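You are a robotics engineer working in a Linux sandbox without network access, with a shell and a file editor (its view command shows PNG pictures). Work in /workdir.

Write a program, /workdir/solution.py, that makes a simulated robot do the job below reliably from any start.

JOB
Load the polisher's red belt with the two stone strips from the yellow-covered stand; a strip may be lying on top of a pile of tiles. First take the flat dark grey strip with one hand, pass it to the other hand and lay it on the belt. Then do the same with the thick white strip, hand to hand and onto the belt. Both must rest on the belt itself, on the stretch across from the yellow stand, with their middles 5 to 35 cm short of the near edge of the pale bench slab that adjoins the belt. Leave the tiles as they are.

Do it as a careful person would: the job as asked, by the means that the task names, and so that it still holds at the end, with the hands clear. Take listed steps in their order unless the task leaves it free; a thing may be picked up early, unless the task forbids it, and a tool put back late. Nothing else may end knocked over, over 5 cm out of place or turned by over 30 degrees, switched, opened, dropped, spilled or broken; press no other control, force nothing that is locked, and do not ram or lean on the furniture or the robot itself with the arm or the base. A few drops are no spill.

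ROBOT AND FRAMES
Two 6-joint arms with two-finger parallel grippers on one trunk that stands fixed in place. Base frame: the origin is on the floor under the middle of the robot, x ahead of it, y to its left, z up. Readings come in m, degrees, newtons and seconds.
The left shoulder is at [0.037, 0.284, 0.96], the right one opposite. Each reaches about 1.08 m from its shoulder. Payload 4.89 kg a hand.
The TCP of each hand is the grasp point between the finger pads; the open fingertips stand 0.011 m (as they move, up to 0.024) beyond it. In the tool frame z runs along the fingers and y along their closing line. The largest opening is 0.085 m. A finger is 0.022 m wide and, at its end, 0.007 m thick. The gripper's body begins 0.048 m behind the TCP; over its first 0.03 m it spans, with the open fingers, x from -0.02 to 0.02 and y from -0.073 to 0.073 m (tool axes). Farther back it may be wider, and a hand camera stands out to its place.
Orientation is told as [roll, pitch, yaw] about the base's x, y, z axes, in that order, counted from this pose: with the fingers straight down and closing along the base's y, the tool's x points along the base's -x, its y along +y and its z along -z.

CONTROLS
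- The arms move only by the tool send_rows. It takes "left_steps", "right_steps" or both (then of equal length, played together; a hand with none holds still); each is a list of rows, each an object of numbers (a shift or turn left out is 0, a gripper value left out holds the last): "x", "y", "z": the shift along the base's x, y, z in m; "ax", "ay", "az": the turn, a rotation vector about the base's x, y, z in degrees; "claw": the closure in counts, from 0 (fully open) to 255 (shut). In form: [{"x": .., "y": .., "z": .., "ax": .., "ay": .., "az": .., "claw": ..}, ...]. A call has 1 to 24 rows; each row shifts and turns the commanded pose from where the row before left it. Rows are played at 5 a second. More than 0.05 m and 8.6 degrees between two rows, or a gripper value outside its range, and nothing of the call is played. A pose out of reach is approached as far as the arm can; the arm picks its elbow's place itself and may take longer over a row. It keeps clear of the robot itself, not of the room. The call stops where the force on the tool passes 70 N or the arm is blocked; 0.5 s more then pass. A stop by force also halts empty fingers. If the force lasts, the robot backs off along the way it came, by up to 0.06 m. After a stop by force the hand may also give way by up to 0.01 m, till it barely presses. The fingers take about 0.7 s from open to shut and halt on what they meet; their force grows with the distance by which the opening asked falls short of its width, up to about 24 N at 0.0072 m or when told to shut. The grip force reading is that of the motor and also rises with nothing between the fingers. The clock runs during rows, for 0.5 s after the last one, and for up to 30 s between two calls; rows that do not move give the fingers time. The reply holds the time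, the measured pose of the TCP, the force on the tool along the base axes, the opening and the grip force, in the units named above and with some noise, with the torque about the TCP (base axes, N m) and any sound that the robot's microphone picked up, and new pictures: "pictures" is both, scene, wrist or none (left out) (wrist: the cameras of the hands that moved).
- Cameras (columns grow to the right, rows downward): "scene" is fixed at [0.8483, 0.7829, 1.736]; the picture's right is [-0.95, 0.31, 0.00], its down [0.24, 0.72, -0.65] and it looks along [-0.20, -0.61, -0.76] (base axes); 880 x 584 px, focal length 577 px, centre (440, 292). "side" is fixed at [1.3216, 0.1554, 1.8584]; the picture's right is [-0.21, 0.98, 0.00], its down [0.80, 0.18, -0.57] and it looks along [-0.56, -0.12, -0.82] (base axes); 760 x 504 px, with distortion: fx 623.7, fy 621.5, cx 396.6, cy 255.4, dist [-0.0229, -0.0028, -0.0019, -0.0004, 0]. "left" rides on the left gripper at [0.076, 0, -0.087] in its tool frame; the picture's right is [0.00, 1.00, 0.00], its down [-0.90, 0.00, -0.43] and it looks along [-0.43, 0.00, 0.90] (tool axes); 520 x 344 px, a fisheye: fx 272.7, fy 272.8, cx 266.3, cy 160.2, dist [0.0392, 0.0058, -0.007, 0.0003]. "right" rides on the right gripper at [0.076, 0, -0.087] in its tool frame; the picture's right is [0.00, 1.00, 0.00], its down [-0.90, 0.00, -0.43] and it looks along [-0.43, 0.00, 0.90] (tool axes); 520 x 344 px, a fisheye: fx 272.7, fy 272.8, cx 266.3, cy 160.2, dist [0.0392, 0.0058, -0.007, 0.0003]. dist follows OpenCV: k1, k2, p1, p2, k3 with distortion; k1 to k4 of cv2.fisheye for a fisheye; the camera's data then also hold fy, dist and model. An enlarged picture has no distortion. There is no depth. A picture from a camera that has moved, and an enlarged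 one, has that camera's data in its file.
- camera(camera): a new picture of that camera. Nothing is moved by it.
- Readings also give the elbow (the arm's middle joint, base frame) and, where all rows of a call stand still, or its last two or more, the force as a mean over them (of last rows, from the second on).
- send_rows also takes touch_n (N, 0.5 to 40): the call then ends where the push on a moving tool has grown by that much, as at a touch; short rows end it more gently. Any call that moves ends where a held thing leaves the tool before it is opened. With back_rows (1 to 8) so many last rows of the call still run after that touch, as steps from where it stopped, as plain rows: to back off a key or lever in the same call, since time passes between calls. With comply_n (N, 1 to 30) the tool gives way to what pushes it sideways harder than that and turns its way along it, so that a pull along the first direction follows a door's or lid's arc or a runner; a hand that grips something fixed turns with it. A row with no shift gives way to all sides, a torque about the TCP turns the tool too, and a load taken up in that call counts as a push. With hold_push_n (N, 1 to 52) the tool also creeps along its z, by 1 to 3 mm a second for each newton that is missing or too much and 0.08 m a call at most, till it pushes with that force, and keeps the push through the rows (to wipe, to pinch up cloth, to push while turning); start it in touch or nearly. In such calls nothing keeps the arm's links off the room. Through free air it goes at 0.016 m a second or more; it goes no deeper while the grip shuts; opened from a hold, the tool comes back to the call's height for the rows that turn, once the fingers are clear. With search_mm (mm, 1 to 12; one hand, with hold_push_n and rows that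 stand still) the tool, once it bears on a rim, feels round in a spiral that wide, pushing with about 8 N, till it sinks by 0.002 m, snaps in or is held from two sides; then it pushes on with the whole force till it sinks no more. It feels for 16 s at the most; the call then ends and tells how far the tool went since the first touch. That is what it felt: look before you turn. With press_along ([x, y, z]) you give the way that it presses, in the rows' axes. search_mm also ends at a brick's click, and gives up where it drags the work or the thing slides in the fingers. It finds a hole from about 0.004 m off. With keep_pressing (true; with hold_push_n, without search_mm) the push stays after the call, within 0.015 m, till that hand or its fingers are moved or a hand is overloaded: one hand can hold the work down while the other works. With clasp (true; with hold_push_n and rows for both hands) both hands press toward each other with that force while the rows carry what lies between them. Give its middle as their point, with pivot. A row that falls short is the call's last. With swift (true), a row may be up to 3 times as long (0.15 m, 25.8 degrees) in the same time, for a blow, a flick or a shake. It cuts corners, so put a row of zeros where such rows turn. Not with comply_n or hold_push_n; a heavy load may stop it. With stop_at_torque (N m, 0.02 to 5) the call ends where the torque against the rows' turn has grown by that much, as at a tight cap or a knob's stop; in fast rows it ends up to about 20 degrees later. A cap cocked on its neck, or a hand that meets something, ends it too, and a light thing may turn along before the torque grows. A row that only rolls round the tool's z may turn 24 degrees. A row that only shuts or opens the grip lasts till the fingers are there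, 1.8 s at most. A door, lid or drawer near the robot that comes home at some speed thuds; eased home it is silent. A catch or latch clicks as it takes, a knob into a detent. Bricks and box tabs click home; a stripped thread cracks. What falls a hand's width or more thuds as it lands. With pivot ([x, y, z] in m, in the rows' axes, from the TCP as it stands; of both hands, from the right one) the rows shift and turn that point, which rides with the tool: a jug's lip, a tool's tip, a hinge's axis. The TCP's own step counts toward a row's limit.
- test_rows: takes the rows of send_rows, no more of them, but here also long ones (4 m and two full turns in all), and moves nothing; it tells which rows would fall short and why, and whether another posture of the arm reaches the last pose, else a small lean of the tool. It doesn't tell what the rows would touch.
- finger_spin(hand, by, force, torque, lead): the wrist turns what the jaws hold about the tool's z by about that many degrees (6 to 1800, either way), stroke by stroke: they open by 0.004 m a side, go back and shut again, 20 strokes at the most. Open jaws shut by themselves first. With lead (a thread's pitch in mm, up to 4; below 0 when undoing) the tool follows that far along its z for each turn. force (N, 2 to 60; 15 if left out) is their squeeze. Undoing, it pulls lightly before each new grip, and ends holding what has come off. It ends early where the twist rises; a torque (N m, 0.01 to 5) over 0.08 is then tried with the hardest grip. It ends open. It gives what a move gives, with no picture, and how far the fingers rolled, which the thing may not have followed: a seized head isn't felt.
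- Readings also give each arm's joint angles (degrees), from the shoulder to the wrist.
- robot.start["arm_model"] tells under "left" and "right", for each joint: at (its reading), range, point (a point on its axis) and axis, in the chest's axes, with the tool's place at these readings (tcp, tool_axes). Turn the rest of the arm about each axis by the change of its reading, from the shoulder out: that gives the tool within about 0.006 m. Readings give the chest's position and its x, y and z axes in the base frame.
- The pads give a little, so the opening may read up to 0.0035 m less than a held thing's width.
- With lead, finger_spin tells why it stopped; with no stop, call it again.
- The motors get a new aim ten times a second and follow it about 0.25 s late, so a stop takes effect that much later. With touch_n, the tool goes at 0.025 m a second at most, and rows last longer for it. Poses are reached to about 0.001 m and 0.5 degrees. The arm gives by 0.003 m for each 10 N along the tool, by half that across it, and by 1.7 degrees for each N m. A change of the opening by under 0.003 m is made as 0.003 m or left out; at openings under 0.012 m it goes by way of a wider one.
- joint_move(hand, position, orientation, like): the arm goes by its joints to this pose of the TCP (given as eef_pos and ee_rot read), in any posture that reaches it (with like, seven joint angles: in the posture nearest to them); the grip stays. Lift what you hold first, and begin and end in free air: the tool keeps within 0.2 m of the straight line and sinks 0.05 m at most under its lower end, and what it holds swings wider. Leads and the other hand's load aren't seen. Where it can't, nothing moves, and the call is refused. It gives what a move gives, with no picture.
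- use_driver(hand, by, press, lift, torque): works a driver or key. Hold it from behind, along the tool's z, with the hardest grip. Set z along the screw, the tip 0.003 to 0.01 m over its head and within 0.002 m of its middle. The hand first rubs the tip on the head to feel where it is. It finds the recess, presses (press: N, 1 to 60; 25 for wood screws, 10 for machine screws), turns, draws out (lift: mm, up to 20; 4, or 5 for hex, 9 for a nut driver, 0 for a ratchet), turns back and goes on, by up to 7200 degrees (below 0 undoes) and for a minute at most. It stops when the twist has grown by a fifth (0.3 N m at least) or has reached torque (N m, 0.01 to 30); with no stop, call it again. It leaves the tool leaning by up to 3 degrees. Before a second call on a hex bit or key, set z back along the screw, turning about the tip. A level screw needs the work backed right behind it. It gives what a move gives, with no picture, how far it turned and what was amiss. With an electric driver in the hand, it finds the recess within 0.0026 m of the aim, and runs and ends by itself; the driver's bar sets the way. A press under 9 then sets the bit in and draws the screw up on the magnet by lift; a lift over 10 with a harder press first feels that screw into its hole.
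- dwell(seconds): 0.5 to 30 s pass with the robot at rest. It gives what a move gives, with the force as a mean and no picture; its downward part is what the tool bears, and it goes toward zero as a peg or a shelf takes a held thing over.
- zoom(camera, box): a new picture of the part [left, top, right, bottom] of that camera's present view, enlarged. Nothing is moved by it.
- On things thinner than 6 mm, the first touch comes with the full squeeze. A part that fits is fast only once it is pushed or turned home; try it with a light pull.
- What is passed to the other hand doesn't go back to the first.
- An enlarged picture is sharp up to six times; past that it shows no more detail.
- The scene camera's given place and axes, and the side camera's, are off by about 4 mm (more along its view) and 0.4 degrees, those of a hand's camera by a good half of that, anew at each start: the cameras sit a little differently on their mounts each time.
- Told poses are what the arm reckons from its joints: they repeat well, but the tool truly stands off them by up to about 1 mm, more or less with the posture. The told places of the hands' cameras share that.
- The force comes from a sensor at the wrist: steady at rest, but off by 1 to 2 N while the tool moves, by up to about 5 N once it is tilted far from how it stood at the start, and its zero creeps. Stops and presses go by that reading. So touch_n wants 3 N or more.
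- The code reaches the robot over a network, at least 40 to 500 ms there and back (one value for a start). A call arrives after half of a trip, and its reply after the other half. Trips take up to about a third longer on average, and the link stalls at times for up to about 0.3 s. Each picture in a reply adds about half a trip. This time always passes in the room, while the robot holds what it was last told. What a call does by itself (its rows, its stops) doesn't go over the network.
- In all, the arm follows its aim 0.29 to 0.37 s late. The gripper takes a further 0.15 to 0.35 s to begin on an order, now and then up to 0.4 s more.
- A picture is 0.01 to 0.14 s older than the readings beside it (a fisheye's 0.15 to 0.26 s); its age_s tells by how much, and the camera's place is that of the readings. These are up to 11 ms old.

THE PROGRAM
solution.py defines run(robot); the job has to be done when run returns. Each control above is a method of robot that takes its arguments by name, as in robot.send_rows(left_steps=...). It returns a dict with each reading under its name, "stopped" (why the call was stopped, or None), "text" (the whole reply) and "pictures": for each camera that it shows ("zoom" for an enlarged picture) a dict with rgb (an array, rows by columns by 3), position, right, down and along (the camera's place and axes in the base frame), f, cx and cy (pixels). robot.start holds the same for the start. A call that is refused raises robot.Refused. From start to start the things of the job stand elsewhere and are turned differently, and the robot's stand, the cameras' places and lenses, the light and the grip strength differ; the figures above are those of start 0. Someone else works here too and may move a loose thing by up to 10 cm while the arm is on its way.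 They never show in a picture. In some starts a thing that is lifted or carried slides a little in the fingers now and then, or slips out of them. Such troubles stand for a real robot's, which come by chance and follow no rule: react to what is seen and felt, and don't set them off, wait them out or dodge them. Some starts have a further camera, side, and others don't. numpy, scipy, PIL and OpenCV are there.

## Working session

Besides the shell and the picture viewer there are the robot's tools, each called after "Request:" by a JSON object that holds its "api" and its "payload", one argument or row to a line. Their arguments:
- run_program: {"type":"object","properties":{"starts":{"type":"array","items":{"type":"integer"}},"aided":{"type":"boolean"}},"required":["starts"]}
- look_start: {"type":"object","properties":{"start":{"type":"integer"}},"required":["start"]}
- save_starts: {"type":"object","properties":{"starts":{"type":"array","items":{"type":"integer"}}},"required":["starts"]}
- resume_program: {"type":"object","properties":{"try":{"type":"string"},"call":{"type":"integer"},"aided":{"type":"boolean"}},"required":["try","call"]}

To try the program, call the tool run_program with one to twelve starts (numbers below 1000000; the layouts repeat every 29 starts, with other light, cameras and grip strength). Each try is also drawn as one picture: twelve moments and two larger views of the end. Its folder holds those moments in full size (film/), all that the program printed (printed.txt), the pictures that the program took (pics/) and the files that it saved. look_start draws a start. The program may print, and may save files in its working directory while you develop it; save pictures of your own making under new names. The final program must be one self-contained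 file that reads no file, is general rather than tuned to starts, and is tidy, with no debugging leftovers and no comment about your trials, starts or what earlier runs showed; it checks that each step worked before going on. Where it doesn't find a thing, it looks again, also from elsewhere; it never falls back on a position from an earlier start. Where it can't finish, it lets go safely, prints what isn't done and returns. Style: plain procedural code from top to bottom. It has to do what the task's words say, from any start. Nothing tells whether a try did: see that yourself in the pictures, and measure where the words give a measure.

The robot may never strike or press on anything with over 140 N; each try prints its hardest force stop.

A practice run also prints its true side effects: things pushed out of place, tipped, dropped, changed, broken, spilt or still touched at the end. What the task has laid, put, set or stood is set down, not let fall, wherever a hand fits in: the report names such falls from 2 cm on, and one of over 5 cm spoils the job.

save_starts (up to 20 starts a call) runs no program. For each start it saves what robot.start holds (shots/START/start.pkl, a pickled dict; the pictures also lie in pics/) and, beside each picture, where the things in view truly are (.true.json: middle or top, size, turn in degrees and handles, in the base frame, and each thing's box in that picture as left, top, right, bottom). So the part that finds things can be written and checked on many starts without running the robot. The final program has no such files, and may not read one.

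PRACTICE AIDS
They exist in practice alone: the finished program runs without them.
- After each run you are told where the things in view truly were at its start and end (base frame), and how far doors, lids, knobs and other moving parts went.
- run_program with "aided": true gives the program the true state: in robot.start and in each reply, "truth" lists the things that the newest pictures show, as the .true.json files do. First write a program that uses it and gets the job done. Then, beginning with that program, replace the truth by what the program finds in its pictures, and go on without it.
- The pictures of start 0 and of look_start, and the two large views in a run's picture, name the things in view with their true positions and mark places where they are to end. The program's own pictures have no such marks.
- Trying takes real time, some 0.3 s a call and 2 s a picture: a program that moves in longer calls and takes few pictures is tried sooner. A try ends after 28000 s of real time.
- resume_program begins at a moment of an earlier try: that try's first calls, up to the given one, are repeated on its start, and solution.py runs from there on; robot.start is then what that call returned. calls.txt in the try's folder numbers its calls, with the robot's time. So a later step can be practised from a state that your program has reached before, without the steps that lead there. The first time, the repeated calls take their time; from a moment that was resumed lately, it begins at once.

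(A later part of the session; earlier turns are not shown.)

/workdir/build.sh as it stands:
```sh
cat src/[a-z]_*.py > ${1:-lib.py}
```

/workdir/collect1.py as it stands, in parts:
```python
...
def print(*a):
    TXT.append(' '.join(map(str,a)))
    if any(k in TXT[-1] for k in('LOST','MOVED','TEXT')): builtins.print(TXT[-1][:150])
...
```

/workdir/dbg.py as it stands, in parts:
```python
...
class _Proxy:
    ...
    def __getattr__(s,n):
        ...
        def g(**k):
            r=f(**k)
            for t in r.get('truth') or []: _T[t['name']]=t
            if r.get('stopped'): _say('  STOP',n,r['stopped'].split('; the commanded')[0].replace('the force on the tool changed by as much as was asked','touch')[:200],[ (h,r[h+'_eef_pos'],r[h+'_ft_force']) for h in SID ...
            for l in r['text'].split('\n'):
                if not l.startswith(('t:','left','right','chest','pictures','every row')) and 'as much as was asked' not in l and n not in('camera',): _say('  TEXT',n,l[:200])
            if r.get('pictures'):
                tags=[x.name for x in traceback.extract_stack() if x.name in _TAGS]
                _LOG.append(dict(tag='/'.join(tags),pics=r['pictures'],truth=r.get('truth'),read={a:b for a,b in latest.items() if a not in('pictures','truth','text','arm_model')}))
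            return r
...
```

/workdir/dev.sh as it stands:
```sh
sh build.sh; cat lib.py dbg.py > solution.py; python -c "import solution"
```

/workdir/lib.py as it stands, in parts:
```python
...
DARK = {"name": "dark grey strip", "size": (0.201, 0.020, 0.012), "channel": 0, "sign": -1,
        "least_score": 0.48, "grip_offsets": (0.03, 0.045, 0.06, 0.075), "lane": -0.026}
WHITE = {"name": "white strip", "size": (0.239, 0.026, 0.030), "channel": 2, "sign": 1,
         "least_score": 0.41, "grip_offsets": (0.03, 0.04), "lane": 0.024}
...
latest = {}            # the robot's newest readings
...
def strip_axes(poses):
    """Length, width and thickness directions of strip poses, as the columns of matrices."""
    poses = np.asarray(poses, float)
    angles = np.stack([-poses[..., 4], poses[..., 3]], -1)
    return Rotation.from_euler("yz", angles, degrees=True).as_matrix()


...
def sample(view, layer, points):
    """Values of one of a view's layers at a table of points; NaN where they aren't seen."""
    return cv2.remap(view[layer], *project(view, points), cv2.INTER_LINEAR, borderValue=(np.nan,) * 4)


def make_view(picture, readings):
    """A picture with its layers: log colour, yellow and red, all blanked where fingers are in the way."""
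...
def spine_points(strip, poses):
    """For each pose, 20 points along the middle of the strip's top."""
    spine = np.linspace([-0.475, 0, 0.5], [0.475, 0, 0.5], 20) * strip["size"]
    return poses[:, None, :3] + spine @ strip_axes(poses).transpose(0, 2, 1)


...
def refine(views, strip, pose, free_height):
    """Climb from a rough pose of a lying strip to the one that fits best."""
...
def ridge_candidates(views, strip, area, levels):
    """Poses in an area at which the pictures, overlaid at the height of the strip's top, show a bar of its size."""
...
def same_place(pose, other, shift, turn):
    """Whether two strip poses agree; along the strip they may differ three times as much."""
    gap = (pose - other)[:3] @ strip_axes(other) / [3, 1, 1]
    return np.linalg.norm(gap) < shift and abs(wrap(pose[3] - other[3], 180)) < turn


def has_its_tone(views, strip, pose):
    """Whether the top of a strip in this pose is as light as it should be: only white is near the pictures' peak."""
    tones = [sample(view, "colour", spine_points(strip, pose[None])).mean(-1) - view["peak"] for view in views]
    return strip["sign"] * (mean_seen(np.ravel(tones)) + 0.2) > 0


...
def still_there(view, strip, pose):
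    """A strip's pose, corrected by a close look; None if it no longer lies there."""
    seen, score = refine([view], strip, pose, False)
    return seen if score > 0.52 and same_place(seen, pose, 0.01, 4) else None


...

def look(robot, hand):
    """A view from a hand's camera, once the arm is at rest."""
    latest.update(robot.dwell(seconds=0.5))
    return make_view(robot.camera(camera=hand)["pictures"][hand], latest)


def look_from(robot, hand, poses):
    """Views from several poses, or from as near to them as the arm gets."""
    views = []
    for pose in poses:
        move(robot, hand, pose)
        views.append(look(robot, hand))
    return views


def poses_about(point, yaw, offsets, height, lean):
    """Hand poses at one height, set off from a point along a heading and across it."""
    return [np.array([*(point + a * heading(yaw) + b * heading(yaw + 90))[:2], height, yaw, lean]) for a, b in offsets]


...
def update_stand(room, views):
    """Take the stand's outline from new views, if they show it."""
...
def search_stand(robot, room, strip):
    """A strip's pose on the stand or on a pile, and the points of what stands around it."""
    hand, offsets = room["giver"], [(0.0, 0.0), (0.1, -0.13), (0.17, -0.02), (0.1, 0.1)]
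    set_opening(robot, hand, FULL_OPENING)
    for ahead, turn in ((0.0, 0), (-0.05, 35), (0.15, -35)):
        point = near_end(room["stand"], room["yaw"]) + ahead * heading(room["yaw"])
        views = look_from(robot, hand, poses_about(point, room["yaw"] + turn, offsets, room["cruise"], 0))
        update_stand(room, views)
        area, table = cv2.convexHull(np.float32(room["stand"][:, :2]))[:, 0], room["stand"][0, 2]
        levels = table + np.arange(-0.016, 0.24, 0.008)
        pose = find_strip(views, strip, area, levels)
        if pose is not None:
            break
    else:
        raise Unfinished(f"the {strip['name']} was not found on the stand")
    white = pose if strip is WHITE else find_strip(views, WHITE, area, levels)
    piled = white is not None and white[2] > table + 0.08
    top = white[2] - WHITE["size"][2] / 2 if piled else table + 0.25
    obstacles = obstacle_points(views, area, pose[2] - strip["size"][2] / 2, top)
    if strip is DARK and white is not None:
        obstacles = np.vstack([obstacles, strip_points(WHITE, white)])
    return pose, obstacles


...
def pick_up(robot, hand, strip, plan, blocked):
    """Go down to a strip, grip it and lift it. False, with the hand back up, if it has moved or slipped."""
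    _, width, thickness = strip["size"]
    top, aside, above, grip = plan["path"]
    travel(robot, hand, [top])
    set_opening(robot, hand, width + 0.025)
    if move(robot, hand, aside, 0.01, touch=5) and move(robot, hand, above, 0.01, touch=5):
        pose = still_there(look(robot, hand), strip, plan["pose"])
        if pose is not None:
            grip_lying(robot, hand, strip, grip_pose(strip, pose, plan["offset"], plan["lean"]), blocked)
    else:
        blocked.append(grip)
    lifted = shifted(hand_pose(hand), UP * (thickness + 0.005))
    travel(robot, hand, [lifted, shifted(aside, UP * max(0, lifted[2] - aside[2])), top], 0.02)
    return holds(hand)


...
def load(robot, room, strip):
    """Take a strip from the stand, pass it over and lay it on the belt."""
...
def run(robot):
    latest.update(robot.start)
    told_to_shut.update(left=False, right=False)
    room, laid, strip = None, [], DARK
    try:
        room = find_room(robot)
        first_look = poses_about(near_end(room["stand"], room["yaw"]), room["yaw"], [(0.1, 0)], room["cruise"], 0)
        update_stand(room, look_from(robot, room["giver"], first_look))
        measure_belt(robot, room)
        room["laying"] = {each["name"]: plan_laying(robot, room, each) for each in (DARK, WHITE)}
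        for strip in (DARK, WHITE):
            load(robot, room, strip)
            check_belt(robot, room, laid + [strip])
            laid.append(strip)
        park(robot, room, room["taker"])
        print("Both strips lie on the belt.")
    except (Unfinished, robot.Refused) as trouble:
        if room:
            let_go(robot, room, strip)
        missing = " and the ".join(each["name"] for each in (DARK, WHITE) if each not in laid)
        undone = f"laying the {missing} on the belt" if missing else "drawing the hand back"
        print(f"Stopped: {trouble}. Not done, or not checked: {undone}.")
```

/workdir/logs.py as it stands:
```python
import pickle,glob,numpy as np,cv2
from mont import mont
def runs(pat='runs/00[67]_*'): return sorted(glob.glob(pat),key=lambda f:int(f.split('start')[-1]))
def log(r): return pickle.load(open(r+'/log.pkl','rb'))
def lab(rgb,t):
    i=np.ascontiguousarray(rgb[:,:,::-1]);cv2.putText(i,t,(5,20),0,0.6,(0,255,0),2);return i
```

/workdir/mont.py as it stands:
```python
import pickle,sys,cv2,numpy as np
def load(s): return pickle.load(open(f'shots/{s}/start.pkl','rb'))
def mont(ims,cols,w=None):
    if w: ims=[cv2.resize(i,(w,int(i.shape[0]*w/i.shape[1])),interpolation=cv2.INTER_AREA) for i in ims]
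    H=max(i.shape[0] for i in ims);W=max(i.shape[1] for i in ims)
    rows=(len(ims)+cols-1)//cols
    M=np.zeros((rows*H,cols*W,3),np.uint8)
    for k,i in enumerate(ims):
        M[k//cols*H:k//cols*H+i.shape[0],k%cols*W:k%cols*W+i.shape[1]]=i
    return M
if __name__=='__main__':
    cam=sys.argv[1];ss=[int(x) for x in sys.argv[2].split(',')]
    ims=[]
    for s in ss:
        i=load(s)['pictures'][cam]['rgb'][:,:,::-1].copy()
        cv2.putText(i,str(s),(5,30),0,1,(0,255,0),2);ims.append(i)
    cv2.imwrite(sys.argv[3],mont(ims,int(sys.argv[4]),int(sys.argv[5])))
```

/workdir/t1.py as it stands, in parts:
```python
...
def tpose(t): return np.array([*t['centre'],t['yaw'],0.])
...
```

Request:
{"api": "run_program", "payload": {
  "starts": [179,2008,122,164,166,110],
  "aided": true
}}

```text
start 179: the program ran to its end; ended at 58 s after 65 calls; force stops 0; side effects: none; picture: runs/030_start179/film.png
truly, at the start (base frame, m): broken stone strip middle [0.671, 0.383, 0.806], turned -92.0 degrees; start of the belt top [0.8, -0.406, 0.83], turned -90.0 degrees; stone strip middle [0.869, 0.415, 0.984], turned 0.0 degrees; raw tile middle [0.868, 0.422, 0.964], turned -85.0 degrees; raw tile middle [0.877, 0.42, 0.954], turned -87.0 degrees; raw tile middle [0.873, 0.422, 0.944], turned -88.0 degrees; raw tile middle [0.871, 0.424, 0.934], turned -87.0 degrees; raw tile middle [0.868, 0.424, 0.924], turned -88.0 degrees; raw tile middle [0.877, 0.422, 0.914], turned -88.0 degrees; raw tile middle [0.874, 0.419, 0.904], turned -87.0 degrees; raw tile middle [0.869, 0.419, 0.894], turned -89.0 degrees; raw tile middle [0.868, 0.418, 0.884], turned -87.0 degrees; raw tile middle [0.877, 0.419, 0.874], turned -86.0 degrees
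truly, at the end (base frame, m): broken stone strip middle [0.671, 0.383, 0.806], turned -92.0 degrees; start of the belt top [0.8, -0.406, 0.83], turned -90.0 degrees; stone strip middle [0.869, 0.415, 0.984], turned 0.0 degrees; raw tile middle [0.868, 0.422, 0.964], turned -85.0 degrees; raw tile middle [0.877, 0.42, 0.954], turned -87.0 degrees; raw tile middle [0.873, 0.422, 0.944], turned -88.0 degrees; raw tile middle [0.871, 0.424, 0.934], turned -87.0 degrees; raw tile middle [0.868, 0.424, 0.924], turned -88.0 degrees; raw tile middle [0.877, 0.422, 0.914], turned -88.0 degrees; raw tile middle [0.874, 0.419, 0.904], turned -87.0 degrees; raw tile middle [0.869, 0.419, 0.894], turned -89.0 degrees; raw tile middle [0.868, 0.418, 0.884], turned -87.0 degrees; raw tile middle [0.877, 0.419, 0.874], turned -86.0 degrees; raw tile middle [0.873, 0.421, 0.864], turned -85.0 degrees; raw tile middle [0.871, 0.421, 0.854], turned -86.0 degrees; raw tile middle [0.867, 0.419, 0.845], turned -86.0 degrees

start 2008: the program ran to its end; ended at 59 s after 65 calls; force stops 0; side effects: none; picture: runs/030_start2008/film.png
truly, at the start (base frame, m): broken stone strip middle [0.68, 0.344, 0.806], turned -83.0 degrees; start of the belt top [0.8, -0.456, 0.83], turned -90.0 degrees; stone strip middle [0.869, 0.365, 0.984], turned 0.0 degrees
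truly, at the end (base frame, m): broken stone strip middle [0.68, 0.344, 0.806], turned -83.0 degrees; start of the belt top [0.8, -0.456, 0.83], turned -90.0 degrees; stone strip middle [0.869, 0.365, 0.984], turned 0.0 degrees; raw tile middle [0.868, 0.371, 0.964], turned -85.0 degrees; raw tile middle [0.877, 0.37, 0.954], turned -87.0 degrees; raw tile middle [0.873, 0.372, 0.944], turned -88.0 degrees; raw tile middle [0.871, 0.373, 0.934], turned -87.0 degrees; raw tile middle [0.868, 0.373, 0.924], turned -88.0 degrees; raw tile middle [0.877, 0.371, 0.914], turned -88.0 degrees; raw tile middle [0.874, 0.369, 0.904], turned -88.0 degrees; raw tile middle [0.869, 0.369, 0.894], turned -89.0 degrees; raw tile middle [0.868, 0.368, 0.884], turned -87.0 degrees; raw tile middle [0.877, 0.369, 0.874], turned -86.0 degrees; raw tile middle [0.873, 0.37, 0.864], turned -85.0 degrees; raw tile middle [0.871, 0.37, 0.854], turned -86.0 degrees; raw tile middle [0.867, 0.369, 0.845], turned -86.0 degrees

start 122: the program ran to its end; ended at 50 s after 65 calls; force stops 0; side effects: none; picture: runs/030_start122/film.png
truly, at the start (base frame, m): broken stone strip middle [0.688, 0.448, 0.806], turned 87.0 degrees; start of the belt top [0.8, -0.406, 0.83], turned -90.0 degrees; stone strip middle [0.869, 0.415, 0.984], turned 0.0 degrees; raw tile middle [0.868, 0.421, 0.964], turned -85.0 degrees; raw tile middle [0.877, 0.42, 0.954], turned -87.0 degrees; raw tile middle [0.873, 0.422, 0.944], turned -88.0 degrees; raw tile middle [0.871, 0.423, 0.934], turned -87.0 degrees; raw tile middle [0.868, 0.423, 0.924], turned -88.0 degrees; raw tile middle [0.877, 0.421, 0.914], turned -88.0 degrees; raw tile middle [0.874, 0.419, 0.904], turned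 -88.0 degrees; raw tile middle [0.869, 0.419, 0.894], turned -89.0 degrees; raw tile middle [0.868, 0.418, 0.884], turned -87.0 degrees; raw tile middle [0.877, 0.419, 0.874], turned -86.0 degrees; raw tile middle [0.873, 0.42, 0.864], turned -85.0 degrees; raw tile middle [0.871, 0.42, 0.854], turned -86.0 degrees; raw tile middle [0.867, 0.419, 0.845], turned -86.0 degrees
truly, at the end (base frame, m): broken stone strip middle [0.688, 0.448, 0.806], turned 87.0 degrees; start of the belt top [0.8, -0.406, 0.83], turned -90.0 degrees; stone strip middle [0.869, 0.415, 0.984], turned 0.0 degrees; raw tile middle [0.868, 0.421, 0.964], turned -85.0 degrees; raw tile middle [0.877, 0.42, 0.954], turned -87.0 degrees; raw tile middle [0.873, 0.422, 0.944], turned -88.0 degrees; raw tile middle [0.871, 0.423, 0.934], turned -87.0 degrees; raw tile middle [0.868, 0.423, 0.924], turned -88.0 degrees; raw tile middle [0.877, 0.421, 0.914], turned -88.0 degrees; raw tile middle [0.874, 0.419, 0.904], turned -88.0 degrees; raw tile middle [0.869, 0.419, 0.894], turned -89.0 degrees; raw tile middle [0.868, 0.418, 0.884], turned -87.0 degrees; raw tile middle [0.877, 0.419, 0.874], turned -86.0 degrees; raw tile middle [0.873, 0.42, 0.864], turned -85.0 degrees; raw tile middle [0.871, 0.42, 0.854], turned -86.0 degrees; raw tile middle [0.867, 0.419, 0.845], turned -86.0 degrees

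start 164: the program ran to its end; ended at 58 s after 65 calls; force stops 0; side effects: none; picture: runs/030_start164/film.png
truly, at the start (base frame, m): broken stone strip middle [0.698, 0.402, 0.806], turned -89.0 degrees; start of the belt top [0.8, -0.406, 0.83], turned -90.0 degrees; stone strip middle [0.869, 0.415, 0.984], turned 0.0 degrees
truly, at the end (base frame, m): broken stone strip middle [0.698, 0.402, 0.806], turned -89.0 degrees; start of the belt top [0.8, -0.406, 0.83], turned -90.0 degrees; stone strip middle [0.869, 0.415, 0.984], turned 0.0 degrees; raw tile middle [0.868, 0.421, 0.964], turned -85.0 degrees; raw tile middle [0.877, 0.42, 0.954], turned -87.0 degrees; raw tile middle [0.873, 0.422, 0.944], turned -88.0 degrees; raw tile middle [0.871, 0.423, 0.934], turned -87.0 degrees; raw tile middle [0.868, 0.423, 0.924], turned -88.0 degrees; raw tile middle [0.877, 0.421, 0.914], turned -88.0 degrees; raw tile middle [0.874, 0.419, 0.904], turned -88.0 degrees; raw tile middle [0.869, 0.419, 0.894], turned -89.0 degrees; raw tile middle [0.868, 0.418, 0.884], turned -87.0 degrees; raw tile middle [0.877, 0.419, 0.874], turned -86.0 degrees; raw tile middle [0.873, 0.42, 0.864], turned -85.0 degrees; raw tile middle [0.871, 0.42, 0.854], turned -86.0 degrees; raw tile middle [0.867, 0.419, 0.845], turned -86.0 degrees

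start 166: the program ran to its end; ended at 60 s after 65 calls; force stops 0; side effects: none; picture: runs/030_start166/film.png
truly, at the start (base frame, m): broken stone strip middle [0.676, 0.395, 0.806], turned 101.0 degrees; start of the belt top [0.8, -0.406, 0.83], turned -90.0 degrees; stone strip middle [0.869, 0.415, 0.984], turned 0.0 degrees; raw tile middle [0.868, 0.422, 0.964], turned -85.0 degrees; raw tile middle [0.877, 0.42, 0.954], turned -87.0 degrees; raw tile middle [0.873, 0.422, 0.944], turned -88.0 degrees
truly, at the end (base frame, m): broken stone strip middle [0.676, 0.395, 0.806], turned 101.0 degrees; start of the belt top [0.8, -0.406, 0.83], turned -90.0 degrees; stone strip middle [0.869, 0.415, 0.984], turned 0.0 degrees; raw tile middle [0.868, 0.422, 0.964], turned -85.0 degrees; raw tile middle [0.877, 0.42, 0.954], turned -87.0 degrees; raw tile middle [0.873, 0.422, 0.944], turned -88.0 degrees; raw tile middle [0.871, 0.424, 0.934], turned -87.0 degrees; raw tile middle [0.868, 0.424, 0.924], turned -88.0 degrees; raw tile middle [0.877, 0.422, 0.914], turned -88.0 degrees; raw tile middle [0.874, 0.419, 0.904], turned -87.0 degrees; raw tile middle [0.869, 0.419, 0.894], turned -89.0 degrees; raw tile middle [0.868, 0.418, 0.884], turned -87.0 degrees; raw tile middle [0.877, 0.419, 0.874], turned -86.0 degrees; raw tile middle [0.873, 0.421, 0.864], turned -85.0 degrees; raw tile middle [0.871, 0.421, 0.854], turned -86.0 degrees; raw tile middle [0.867, 0.419, 0.845], turned -86.0 degrees

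start 110: the program ran to its end; ended at 58 s after 65 calls; force stops 0; side effects: none; picture: runs/030_start110/film.png
truly, at the start (base frame, m): broken stone strip middle [0.693, 0.42, 0.806], turned -83.0 degrees; start of the belt top [0.8, -0.406, 0.83], turned -90.0 degrees; stone strip middle [0.869, 0.415, 0.984], turned 0.0 degrees
truly, at the end (base frame, m): broken stone strip middle [0.693, 0.42, 0.806], turned -83.0 degrees; start of the belt top [0.8, -0.406, 0.83], turned -90.0 degrees; stone strip middle [0.869, 0.415, 0.984], turned 0.0 degrees; raw tile middle [0.868, 0.421, 0.964], turned -85.0 degrees; raw tile middle [0.877, 0.42, 0.954], turned -87.0 degrees; raw tile middle [0.873, 0.422, 0.944], turned -88.0 degrees; raw tile middle [0.871, 0.423, 0.934], turned -87.0 degrees; raw tile middle [0.868, 0.423, 0.924], turned -88.0 degrees; raw tile middle [0.877, 0.421, 0.914], turned -88.0 degrees; raw tile middle [0.874, 0.419, 0.904], turned -88.0 degrees; raw tile middle [0.869, 0.419, 0.894], turned -89.0 degrees; raw tile middle [0.868, 0.418, 0.884], turned -87.0 degrees; raw tile middle [0.877, 0.419, 0.874], turned -86.0 degrees; raw tile middle [0.873, 0.42, 0.864], turned -85.0 degrees; raw tile middle [0.871, 0.42, 0.854], turned -86.0 degrees; raw tile middle [0.867, 0.419, 0.845], turned -86.0 degrees
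```

```bash
cd /workdir && cat > t17.py <<'EOF'
from logs import *
from lib import *
from t1 import tpose,err
import sys
N={'dark':(DARK,'broken stone strip'),'white':(WHITE,'stone strip')}
def mapped(v,k,c=270):
    rgb=cv2.GaussianBlur(np.asarray(v['rgb'],np.float32),(0,0),0.8)
    col=np.log(rgb+12)-k*np.log(c-rgb)
    col[np.isnan(v['colour'])]=np.nan
    return dict(v,colour=col.astype(np.float32))
def one(views,vs,strip,t,area,levels):
    fits=[refine(vs,strip,p,True) for p in ridge_candidates(vs,strip,area,levels)]
    fits=[f for f in fits if cv2.pointPolygonTest(area, tuple(f[0][:2]), False) >= 0 and has_its_tone(views,strip,f[0])]
    tr=sorted([f for f in fits if same_place(f[0],t,0.016,4)],key=lambda f:-f[1]);fa=sorted([f for f in fits if not same_place(f[0],t,0.016,4)],key=lambda f:-f[1])
    return '%s %s %-10s'%('%.2f'%tr[0][1] if tr else ' -- ','%.2f'%fa[0][1] if fa else ' -- ',' '.join('%d'%x for x in (tr[0][0]-t)[:3]@strip_axes(t)*1000) if tr else '')
if __name__=='__main__':
  for r in runs('runs/030_*')[int(sys.argv[1])::2]:
    G=pickle.load(open(r+'/g.pkl','rb'));T=G[-1]['T'];t=tpose(T['stone strip'])
    for k in range(3):
        g=G[4*k:4*k+4]
        P=[make_view(e['plain'],e['read']) for e in g];Z=[make_view(e['zoom'],e['read']) for e in g]
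        room={'stand':np.array([[*t[:2],0.80]])};update_stand(room,P)
        area, table = cv2.convexHull(np.float32(room["stand"][:, :2]))[:, 0], room["stand"][0, 2]
        levels = table + np.arange(-0.016, 0.24, 0.008)
        side=t[None].copy();side[0,1]+=0.04;side[0,2]-=0.03
        tile=lambda V:np.nanmedian([np.exp(sample(v,'colour',spine_points(WHITE,side))).mean(-1)-12 for v in V])
        print(r[-7:],'tile %.0f %.0f'%(tile(P),tile(Z)),'|'.join(one(V,[mapped(v,kk) for v in V],WHITE,t,area,levels) for V in (P,Z) for kk in (0,0.25)),flush=True)
    print('   close',' | '.join(' '.join('%.2f'%refine([mapped(make_view(e[w],e['read']),kk)],WHITE,t,False)[1] for e in G[12:]) for w in('plain','zoom') for kk in (0,0.25)))
EOF
(python t17.py 0 > v/a0.txt 2>&1 &  python t17.py 1 > v/a1.txt 2>&1; wait); cat v/a0.txt v/a1.txt
python -c "
from logs import *
G=pickle.load(open('runs/030_start179/g.pkl','rb'))
cv2.imwrite('v/m1.png',mont([lab(G[k]['zoom']['rgb'],str(k)) for k in (0,1,2,3,8,9,10,12)],4,400))"
```

```text
tart110 tile 199 178 0.50 0.36 -1 -2 0   |0.59 0.44 -1 -2 -1  |0.53 0.39 0 -1 0    |0.59 0.45 0 -1 0    
tart110 tile 228 198 0.54 0.40 0 -1 1    |0.63 0.51 0 -1 1    |0.39 0.31 0 0 -2    |0.44 0.40 0 0 -2    
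tart110 tile 200 186 0.54 0.37 -1 0 0    |0.63 0.46 -1 0 0    |0.59 0.41 -1 0 1    |0.66 0.49 -1 0 1    
   close 0.68 0.68 0.68 | 0.74 0.75 0.75 | 0.71 0.71 0.71 | 0.77 0.77 0.77
tart164 tile 240 231 0.44 0.28 0 -3 0    |0.58 0.43 1 -3 0    |0.47 0.28 0 -3 1    |0.61 0.45 1 -3 -2   
tart164 tile 237 237 0.47 0.38 0 -1 3    |0.59 0.51 0 -1 3    |0.33 0.33 1 0 -3    |0.42 0.44 1 0 -3    
tart164 tile 225 233 0.51 0.28 -2 -2 2   |0.64 0.44 -2 -2 2   |0.54 0.41 0 -2 0    |0.68 0.46 0 -2 -2   
   close 0.60 0.62 0.66 | 0.76 0.77 0.77 | 0.67 0.67 0.66 | 0.80 0.80 0.80
tart179 tile 253 222 0.19 0.20 -30 0 1   |0.36 0.33 -5 0 3    |0.48 0.33 -3 0 0    |0.59 0.45 -3 0 0    
tart179 tile 249 226 0.31 0.22 -5 0 7    |0.49 0.40 -5 0 5    |0.37  --  -3 0 -1   |0.45 0.38 -2 0 -2   
tart179 tile 254 213 0.29 0.25 -1 0 1    |0.48 0.41 -1 0 1    |0.53 0.42 -1 0 2    |0.65 0.48 0 1 -2    
   close 0.49 0.37 0.42 | 0.68 0.57 0.62 | 0.67 0.67 0.67 | 0.78 0.78 0.78
tart122 tile 239 220 0.37 0.24 0 -1 -1   |0.54 0.41 0 -1 -1   |0.49 0.30 0 -1 -2   |0.62 0.45 0 -1 -2   
tart122 tile 246 216  --  0.37           |0.57 0.49 1 -2 0    |0.39 0.31 1 0 -1    |0.47 0.39 0 0 -1    
tart122 tile 240 216 0.45 0.25 -1 0 0    |0.63 0.43 -1 0 0    |0.54 0.36 0 0 0     |0.67 0.46 0 0 0     
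   close 0.59 0.52 0.58 | 0.74 0.70 0.73 | 0.67 0.67 0.68 | 0.78 0.75 0.77
tart166 tile 130 131 0.56 0.29 1 0 0     |0.59 0.33 1 0 0     |0.57 0.28 2 0 -1    |0.60 0.31 2 0 -1    
tart166 tile 143 137 0.57  --  1 2 1     |0.61  --  1 2 1     |0.42 0.32 0 4 2     |0.44 0.35 0 4 2     
tart166 tile 131 134 0.59 0.42 2 0 0     |0.63 0.46 2 0 0     |0.61 0.35 2 0 1     |0.65 0.39 2 0 1     
   close 0.70 0.70 0.70 | 0.74 0.73 0.74 | 0.73 0.73 0.73 | 0.76 0.76 0.76
art2008 tile 235 218 0.35 0.23 6 0 -9    |0.51 0.39 6 0 -9    |0.50 0.34 5 0 -7    |0.61 0.44 5 0 -8    
art2008 tile 247 205  --  0.27           |0.43 0.44 1 -1 0    |0.34  --  3 4 -6    |0.41 0.36 3 4 -7    
art2008 tile 254 221  --  0.12           | --  0.21           | --  0.16           | --  0.25           
   close 0.54 0.54 0.52 | 0.68 0.67 0.70 | 0.65 0.66 0.65 | 0.77 0.74 0.78
```

View /workdir/v/m1.png

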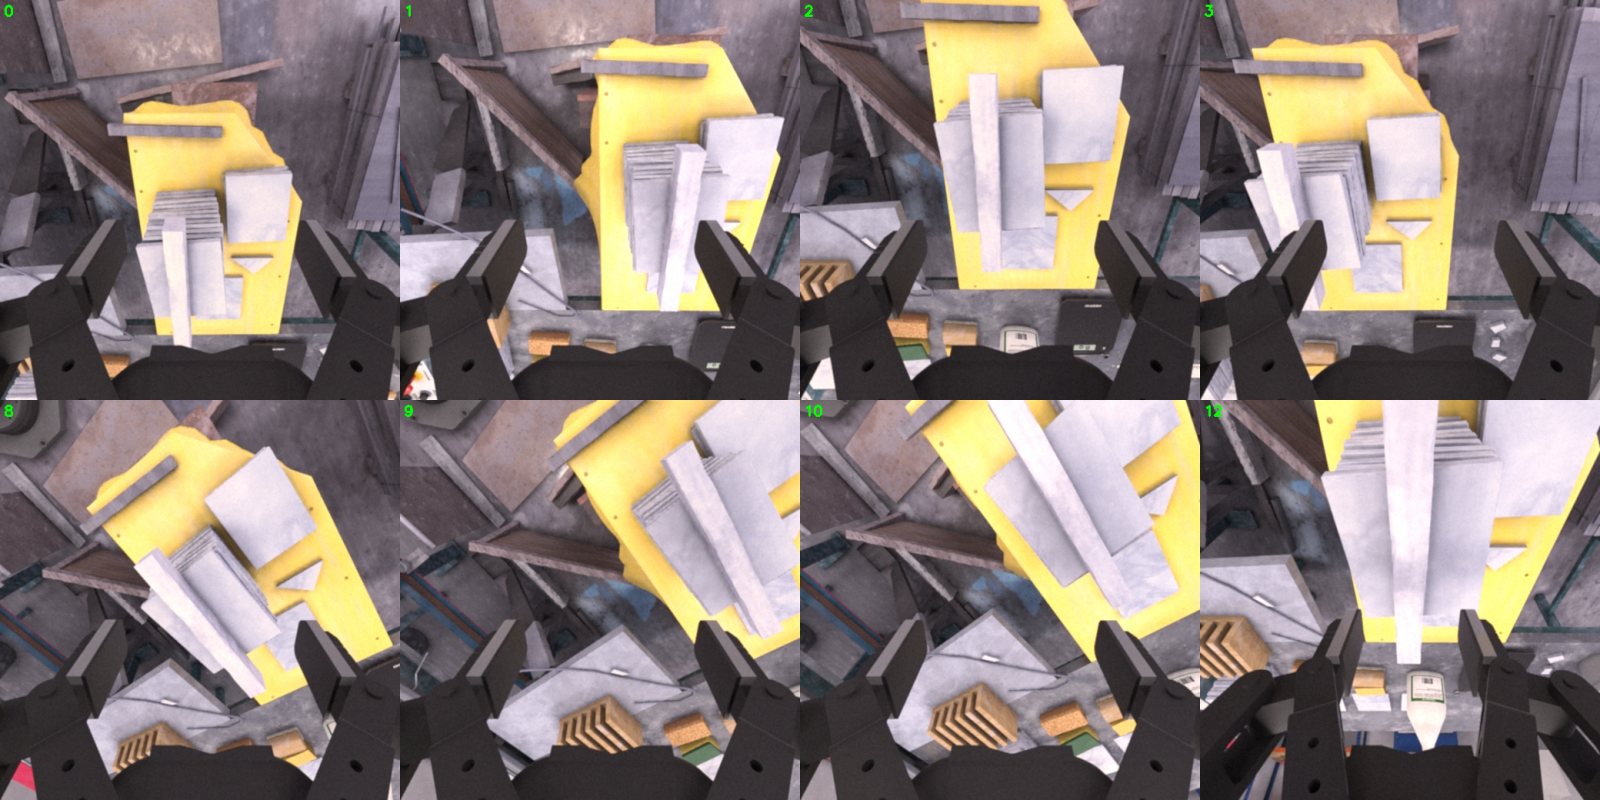

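```bash
cd /workdir && cat > t18.py <<'EOF'
from logs import *
from lib import *
from t1 import tpose
np.set_printoptions(precision=3,suppress=True,linewidth=200)
R=[]
for r in runs('runs/010_*')+runs('runs/011_*')+runs('runs/026_*'):
    L=log(r);S=[e for e in L if e['tag']=='search_stand']
    T={t['name']:t for e in S[:4] for t in e['truth']};t=tpose(T['stone strip'])
    for k in (0,4):
        V=[make_view(e['pics']['left'],e['read']) for e in S[k:k+4]]
        R.append((np.mean([(v['rgb'].mean(-1)>230).mean() for v in V]),np.mean([(v['rgb'].mean(-1)>240).mean() for v in V]),refine(V,WHITE,t,True)[1],int(r.split('start')[-1])))
R=np.array(sorted(R));print(R[::4][:9]);print(R[36:])
G=pickle.load(open('runs/030_start2008/g.pkl','rb'));t=tpose(G[-1]['T']['stone strip'])
for w in('plain','zoom'):
    P=[make_view(e[w],e['read']) for e in G[8:12]]
    room={'stand':np.array([[*t[:2],0.80]])};update_stand(room,P)
    print(w,len(room['stand']),room['stand'].min(0),room['stand'].max(0),refine(P,WHITE,t,True),P[0]['f'])
cv2.imwrite('v/m1.png',mont([lab(G[k]['plain']['rgb'],str(k)) for k in (8,9,10,11)],4,400))
EOF
python t18.py
```

```text
[[  0.      0.      0.496  42.   ]
 [  0.      0.      0.507  58.   ]
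 [  0.      0.      0.515  41.   ]
 [  0.      0.      0.551 166.   ]
 [  0.      0.      0.538  60.   ]
 [  0.      0.      0.528  63.   ]
 [  0.001   0.      0.493  19.   ]
 [  0.003   0.      0.489  62.   ]
 [  0.005   0.001   0.487  43.   ]]
[[   0.007    0.001    0.488   56.   ]
 [   0.011    0.       0.483  117.   ]
 [   0.011    0.001    0.475   50.   ]
 [   0.011    0.001    0.475   50.   ]
 [   0.012    0.003    0.514  110.   ]
 [   0.012    0.002    0.491   49.   ]
 [   0.013    0.001    0.497  110.   ]
 [   0.014    0.004    0.495   62.   ]
 [   0.014    0.002    0.511   40.   ]
 [   0.016    0.003    0.484   51.   ]
 [   0.017    0.002    0.5     47.   ]
 [   0.018    0.002    0.521   16.   ]
 [   0.019    0.002    0.507   40.   ]
 [   0.025    0.01     0.499   47.   ]
 [   0.027    0.002    0.5     52.   ]
 [   0.031    0.012    0.528   16.   ]
 [   0.035    0.007    0.529  181.   ]
 [   0.052    0.018    0.482   46.   ]
 [   0.055    0.022    0.484   46.   ]
 [   0.059    0.025    0.491   52.   ]
 [   0.061    0.023    0.474  153.   ]
 [   0.064    0.038    0.479   44.   ]
 [   0.065    0.042    0.499  161.   ]
 [   0.069    0.039    0.478   44.   ]
 [   0.08     0.036    0.456  153.   ]
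 [   0.08     0.038    0.484  124.   ]
 [   0.086    0.059    0.495  161.   ]
 [   0.087    0.055    0.427  164.   ]
 [   0.096    0.066    0.451  164.   ]
 [   0.113    0.07     0.473  124.   ]
 [   0.123    0.068    0.374  122.   ]
 [   0.17     0.102    0.359 2008.   ]
 [   0.173    0.104    0.349  122.   ]
 [   0.202    0.141    0.255  179.   ]
 [   0.211    0.137    0.316 2008.   ]
 [   0.219    0.15     0.237  179.   ]]
plain 215 [0.859 0.255 0.796] [1.249 0.595 0.796] (array([0.872, 0.362, 0.978, 0.   , 0.   ]), 0.34736785194301495) 272.7
zoom 679 [0.639 0.255 0.8  ] [1.249 0.595 0.8  ] (array([0.873, 0.362, 0.976, 0.5  , 0.   ]), 0.5387840067001588) 312.3
```

View /workdir/v/m1.png

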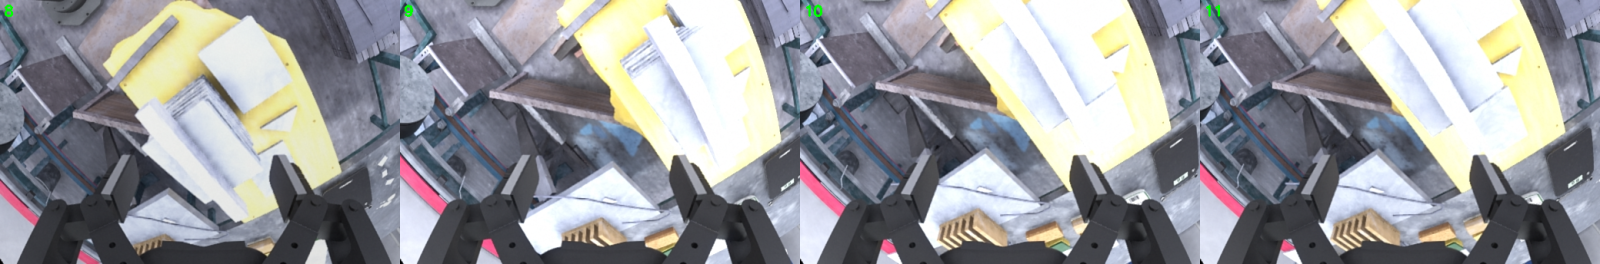

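```bash
cd /workdir && python - <<'EOF'
import glob,json,collections,cv2
C=collections.Counter()
for f in glob.glob('shots/*/pics/*_left.json')+glob.glob('shots/*/pics/*_right.json'):
    j=json.load(open(f));C[(j['f'],j.get('model'),cv2.imread(f[:-5]+'.png').shape)]+=1
print(C)
EOF
cat > t19.py <<'EOF'
from t17 import *
for r in runs('runs/030_*')[int(sys.argv[1])::2]:
    G=pickle.load(open(r+'/g.pkl','rb'));T=G[-1]['T'];t=tpose(T['broken stone strip'])
    for k in range(3):
        g=G[4*k:4*k+4];out=[]
        for w in('plain','zoom'):
            P=[make_view(e[w],e['read']) for e in g]
            room={'stand':np.array([[0.87,t[1],0.80]])};update_stand(room,P)
            area, table = cv2.convexHull(np.float32(room["stand"][:, :2]))[:, 0], room["stand"][0, 2]
            levels = table + np.arange(-0.016, 0.24, 0.008)
            out.append('n%d z%.3f '%(len(room['stand']),table)+one(P,P,DARK,t,area,levels)+' glare '+' '.join('%.2f'%(v['rgb'].mean(-1)>230).mean() for v in P))
        print(r[-7:],' | '.join(out),flush=True)
EOF
(python t19.py 0 > v/a0.txt 2>&1 &  python t19.py 1 > v/a1.txt 2>&1; wait); cat v/a0.txt v/a1.txt
```

```text
Counter({(272.7, 'fisheye', (344, 520, 3)): 280})
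tart110 n664 z0.800 0.65 0.50 1 0 0      glare 0.05 0.00 0.01 0.04 | n633 z0.800 0.71 0.54 1 0 0      glare 0.00 0.00 0.00 0.01
tart110 n537 z0.796 0.66 0.40 2 1 -1     glare 0.01 0.08 0.08 0.05 | n517 z0.800 0.70 0.34 1 0 0      glare 0.02 0.00 0.03 0.00
tart110 n676 z0.804  --  0.44            glare 0.00 0.00 0.01 0.01 | n552 z0.800 0.57 0.56 0 0 2      glare 0.00 0.00 0.00 0.00
tart164 n823 z0.808 0.68 0.53 2 0 0      glare 0.09 0.06 0.16 0.09 | n839 z0.808 0.72 0.38 2 0 1      glare 0.07 0.10 0.11 0.13
tart164 n644 z0.804 0.69 0.41 2 1 0      glare 0.05 0.06 0.13 0.09 | n664 z0.804 0.70 0.40 1 1 0      glare 0.05 0.08 0.11 0.08
tart164 n774 z0.808 0.51 0.33 4 0 -1     glare 0.07 0.04 0.10 0.11 | n690 z0.804 0.60 0.54 2 0 1      glare 0.11 0.12 0.17 0.14
tart179 n472 z0.800 0.57 0.41 1 -2 0     glare 0.13 0.20 0.29 0.23 | n806 z0.800 0.70 0.51 0 -2 0     glare 0.04 0.07 0.06 0.05
tart179 n590 z0.800 0.57 0.45 2 -2 0     glare 0.16 0.26 0.20 0.13 | n580 z0.800 0.66 0.41 1 -1 1     glare 0.03 0.06 0.07 0.06
tart179 n478 z0.800  --  0.43            glare 0.26 0.23 0.29 0.28 | n673 z0.800 0.52 0.47 0 0 2      glare 0.06 0.05 0.08 0.08
tart122 n806 z0.804 0.60 0.48 -1 0 0     glare 0.11 0.13 0.19 0.19 | n919 z0.804 0.70 0.51 -1 0 0     glare 0.07 0.05 0.08 0.05
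tart122 n601 z0.804 0.63 0.38 -2 -1 -2   glare 0.08 0.19 0.15 0.11 | n682 z0.804 0.69 0.42 -1 0 0     glare 0.02 0.01 0.06 0.05
tart122 n711 z0.804  --  0.42            glare 0.17 0.16 0.22 0.18 | n775 z0.800 0.52 0.40 0 1 -5     glare 0.12 0.09 0.10 0.02
tart166 n807 z0.804 0.69 0.51 0 -2 0     glare 0.00 0.00 0.00 0.00 | n820 z0.804 0.72 0.60 0 -2 0     glare 0.00 0.00 0.00 0.00
tart166 n619 z0.804 0.70 0.43 0 -2 0     glare 0.00 0.00 0.00 0.00 | n647 z0.804 0.72 0.40 1 -2 1     glare 0.00 0.00 0.00 0.00
tart166 n772 z0.808  --  0.33            glare 0.00 0.00 0.00 0.00 | n721 z0.800 0.58 0.54 0 -4 6     glare 0.00 0.00 0.00 0.00
art2008 n583 z0.800 0.65 0.31 2 4 -7     glare 0.07 0.11 0.16 0.22 | n791 z0.800 0.73 0.52 0 4 -5     glare 0.05 0.05 0.07 0.07
art2008 n502 z0.800 0.66 0.36 0 4 -5     glare 0.08 0.18 0.26 0.13 | n670 z0.796 0.70 0.39 -2 4 -5    glare 0.05 0.04 0.00 0.06
art2008 n318 z0.796 0.44 0.46 1 4 8      glare 0.07 0.27 0.29 0.26 | n702 z0.796 0.58 0.51 2 4 -1     glare 0.03 0.13 0.04 0.15
```

```bash
cd /workdir && python - <<'EOF'
import re
def sub(f,a,b):
    s=open(f).read();assert s.count(a)==1,(f,a,s.count(a));open(f,'w').write(s.replace(a,b))
sub('src/d_move.py','''def look(robot, hand):
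    """A view from a hand's camera, once the arm is at rest."""
    latest.update(robot.dwell(seconds=0.5))
    return make_view(robot.camera(camera=hand)["pictures"][hand], latest)


def look_from(robot, hand, poses):
''','''def glare(picture):
    """The share of a picture that is washed out to white."""
    return (np.mean(picture["rgb"], -1) > 230).mean()


def look(robot, hand, avoid_glare=False):
    """A view from a hand's camera, once the arm is at rest. Against glare it may be of the middle part, enlarged."""
    latest.update(robot.dwell(seconds=0.5))
    picture = robot.camera(camera=hand)["pictures"][hand]
    rows, columns, _ = np.shape(picture["rgb"])
    middle = [(columns - rows) // 2, 0, (columns + rows) // 2, rows]
    for _ in range(2):
        if avoid_glare and glare(picture) > 0.07:
            picture = min(picture, robot.zoom(camera=hand, box=middle)["pictures"]["zoom"], key=glare)
    return make_view(picture, latest)


def look_from(robot, hand, poses, avoid_glare=False):
''')
sub('src/d_move.py','views.append(look(robot, hand))','views.append(look(robot, hand, avoid_glare))')
sub('src/f_job.py','''        views = look_from(robot, hand, poses_about(point, room["yaw"] + turn, offsets, room["cruise"], 0))
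''','''        poses = poses_about(point, room["yaw"] + turn, offsets, room["cruise"], 0)
        views = look_from(robot, hand, poses, avoid_glare=True)
''')
sub('src/f_job.py','still_there(look(robot, hand), strip','still_there(look(robot, hand, avoid_glare=True), strip')
sub('src/f_job.py','look_from(robot, room["giver"], first_look))','look_from(robot, room["giver"], first_look, avoid_glare=True))')
sub('dbg.py',"n not in('camera',)","n not in('camera','zoom')")
EOF
sh dev.sh; awk 'length>120' lib.py; python -c "import lib"
```

```text
(no output)
```

Request:
{"api": "run_program", "payload": {
  "starts": [179,2008,122,164,124,153],
  "aided": true
}}

```text
start 179: the program ran to its end; ended at 233 s after 141 calls; force stops 0; side effects: none; picture: runs/031_start179/film.png
truly, at the start (base frame, m): broken stone strip middle [0.671, 0.383, 0.806], turned -92.0 degrees; start of the belt top [0.8, -0.406, 0.83], turned -90.0 degrees; stone strip middle [0.869, 0.415, 0.984], turned 0.0 degrees; raw tile middle [0.868, 0.422, 0.964], turned -85.0 degrees; raw tile middle [0.877, 0.42, 0.954], turned -87.0 degrees; raw tile middle [0.873, 0.422, 0.944], turned -88.0 degrees; raw tile middle [0.871, 0.424, 0.934], turned -87.0 degrees; raw tile middle [0.868, 0.424, 0.924], turned -88.0 degrees; raw tile middle [0.877, 0.422, 0.914], turned -88.0 degrees; raw tile middle [0.874, 0.419, 0.904], turned -87.0 degrees; raw tile middle [0.869, 0.419, 0.894], turned -89.0 degrees; raw tile middle [0.868, 0.418, 0.884], turned -87.0 degrees; raw tile middle [0.877, 0.419, 0.874], turned -86.0 degrees
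truly, at the end (base frame, m): broken stone strip middle [0.818, -0.436, 0.836], turned 0.0 degrees; start of the belt top [0.8, -0.406, 0.83], turned -90.0 degrees; stone strip middle [0.82, -0.387, 0.845], turned 180.0 degrees
truly, parts that move: far guide roller turns from 0 (shut) to 360 (open) degrees: 0 at the start, 0 to 0 on the way, 0 at the end; near guide roller turns from 0 (shut) to 360 (open) degrees: 0 at the start, 0 to 0 on the way, 0 at the end
Both strips lie on the belt.

start 2008: the program ran to its end; ended at 297 s after 229 calls; force stops 0; side effects: none; picture: runs/031_start2008/film.png
truly, at the start (base frame, m): broken stone strip middle [0.68, 0.344, 0.806], turned -83.0 degrees; start of the belt top [0.8, -0.456, 0.83], turned -90.0 degrees; stone strip middle [0.869, 0.365, 0.984], turned 0.0 degrees
truly, at the end (base frame, m): broken stone strip middle [0.823, -0.491, 0.836], turned 0.0 degrees; start of the belt top [0.8, -0.456, 0.83], turned -90.0 degrees; stone strip middle [0.82, -0.44, 0.845], turned 180.0 degrees
truly, parts that move: far guide roller turns from 0 (shut) to 360 (open) degrees: 0 at the start, 0 to 0 on the way, 0 at the end; near guide roller turns from 0 (shut) to 360 (open) degrees: 0 at the start, 0 to 0 on the way, 0 at the end
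Both strips lie on the belt.

start 122: the program ran to its end; ended at 225 s after 141 calls; force stops 0; side effects: none; picture: runs/031_start122/film.png
truly, at the start (base frame, m): broken stone strip middle [0.688, 0.448, 0.806], turned 87.0 degrees; start of the belt top [0.8, -0.406, 0.83], turned -90.0 degrees; stone strip middle [0.869, 0.415, 0.984], turned 0.0 degrees; raw tile middle [0.868, 0.421, 0.964], turned -85.0 degrees; raw tile middle [0.877, 0.42, 0.954], turned -87.0 degrees; raw tile middle [0.873, 0.422, 0.944], turned -88.0 degrees; raw tile middle [0.871, 0.423, 0.934], turned -87.0 degrees; raw tile middle [0.868, 0.423, 0.924], turned -88.0 degrees; raw tile middle [0.877, 0.421, 0.914], turned -88.0 degrees; raw tile middle [0.874, 0.419, 0.904], turned -88.0 degrees; raw tile middle [0.869, 0.419, 0.894], turned -89.0 degrees; raw tile middle [0.868, 0.418, 0.884], turned -87.0 degrees; raw tile middle [0.877, 0.419, 0.874], turned -86.0 degrees; raw tile middle [0.873, 0.42, 0.864], turned -85.0 degrees; raw tile middle [0.871, 0.42, 0.854], turned -86.0 degrees; raw tile middle [0.867, 0.419, 0.845], turned -86.0 degrees
truly, at the end (base frame, m): broken stone strip middle [0.827, -0.441, 0.836], turned 180.0 degrees; start of the belt top [0.8, -0.406, 0.83], turned -90.0 degrees; stone strip middle [0.826, -0.39, 0.845], turned 179.0 degrees
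truly, parts that move: far guide roller turns from 0 (shut) to 360 (open) degrees: 0 at the start, 0 to 0 on the way, 0 at the end; near guide roller turns from 0 (shut) to 360 (open) degrees: 0 at the start, 0 to 0 on the way, 0 at the end
Both strips lie on the belt.

start 164: the program ran to its end; ended at 241 s after 142 calls; force stops 0; side effects: none; picture: runs/031_start164/film.png
truly, at the start (base frame, m): broken stone strip middle [0.698, 0.402, 0.806], turned -89.0 degrees; start of the belt top [0.8, -0.406, 0.83], turned -90.0 degrees; stone strip middle [0.869, 0.415, 0.984], turned 0.0 degrees
truly, at the end (base frame, m): broken stone strip middle [0.826, -0.443, 0.836], turned -1.0 degrees; start of the belt top [0.8, -0.406, 0.83], turned -90.0 degrees; stone strip middle [0.822, -0.393, 0.845], turned 180.0 degrees
truly, parts that move: far guide roller turns from 0 (shut) to 360 (open) degrees: 0 at the start, 0 to 0 on the way, 0 at the end; near guide roller turns from 0 (shut) to 360 (open) degrees: 0 at the start, 0 to 0 on the way, 0 at the end
Both strips lie on the belt.

start 124: the program ran to its end; ended at 268 s after 144 calls; force stops 0; side effects: none; picture: runs/031_start124/film.png
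truly, at the start (base frame, m): broken stone strip middle [0.686, 0.373, 0.806], turned -108.0 degrees; start of the belt top [0.8, -0.456, 0.83], turned -90.0 degrees; stone strip middle [0.869, 0.365, 0.984], turned 0.0 degrees; raw tile middle [0.868, 0.371, 0.964], turned -85.0 degrees; raw tile middle [0.877, 0.37, 0.954], turned -87.0 degrees; raw tile middle [0.873, 0.372, 0.944], turned -88.0 degrees; raw tile middle [0.871, 0.373, 0.934], turned -87.0 degrees; raw tile middle [0.868, 0.373, 0.924], turned -88.0 degrees; raw tile middle [0.877, 0.371, 0.914], turned -88.0 degrees; raw tile middle [0.874, 0.369, 0.904], turned -88.0 degrees; raw tile middle [0.869, 0.369, 0.894], turned -89.0 degrees; raw tile middle [0.868, 0.368, 0.884], turned -87.0 degrees; raw tile middle [0.877, 0.369, 0.874], turned -86.0 degrees; raw tile middle [0.873, 0.37, 0.864], turned -85.0 degrees; raw tile middle [0.871, 0.37, 0.854], turned -86.0 degrees; raw tile middle [0.867, 0.369, 0.845], turned -86.0 degrees
truly, at the end (base frame, m): broken stone strip middle [0.824, -0.489, 0.836], turned -1.0 degrees; start of the belt top [0.8, -0.456, 0.83], turned -90.0 degrees; stone strip middle [0.824, -0.44, 0.845], turned 180.0 degrees
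truly, parts that move: far guide roller turns from 0 (shut) to 360 (open) degrees: 0 at the start, 0 to 0 on the way, 0 at the end; near guide roller turns from 0 (shut) to 360 (open) degrees: 0 at the start, 0 to 0 on the way, 0 at the end
Both strips lie on the belt.

start 153: the program ran to its end; ended at 251 s after 136 calls; force stops 0; side effects: none; picture: runs/031_start153/film.png
truly, at the start (base frame, m): broken stone strip middle [0.686, 0.373, 0.806], turned -108.0 degrees; start of the belt top [0.8, -0.456, 0.83], turned -90.0 degrees; stone strip middle [0.869, 0.365, 0.984], turned 0.0 degrees; raw tile middle [0.868, 0.372, 0.964], turned -85.0 degrees; raw tile middle [0.877, 0.37, 0.954], turned -87.0 degrees; raw tile middle [0.873, 0.372, 0.944], turned -88.0 degrees; raw tile middle [0.871, 0.374, 0.934], turned -87.0 degrees; raw tile middle [0.868, 0.374, 0.924], turned -88.0 degrees
truly, at the end (base frame, m): broken stone strip middle [0.837, -0.494, 0.836], turned 0.0 degrees; start of the belt top [0.8, -0.456, 0.83], turned -90.0 degrees; stone strip middle [0.835, -0.443, 0.845], turned 180.0 degrees
truly, parts that move: far guide roller turns from 0 (shut) to 360 (open) degrees: 0 at the start, 0 to 0 on the way, 0 at the end; near guide roller turns from 0 (shut) to 360 (open) degrees: 0 at the start, 0 to 0 on the way, 0 at the end
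Both strips lie on the belt.
```

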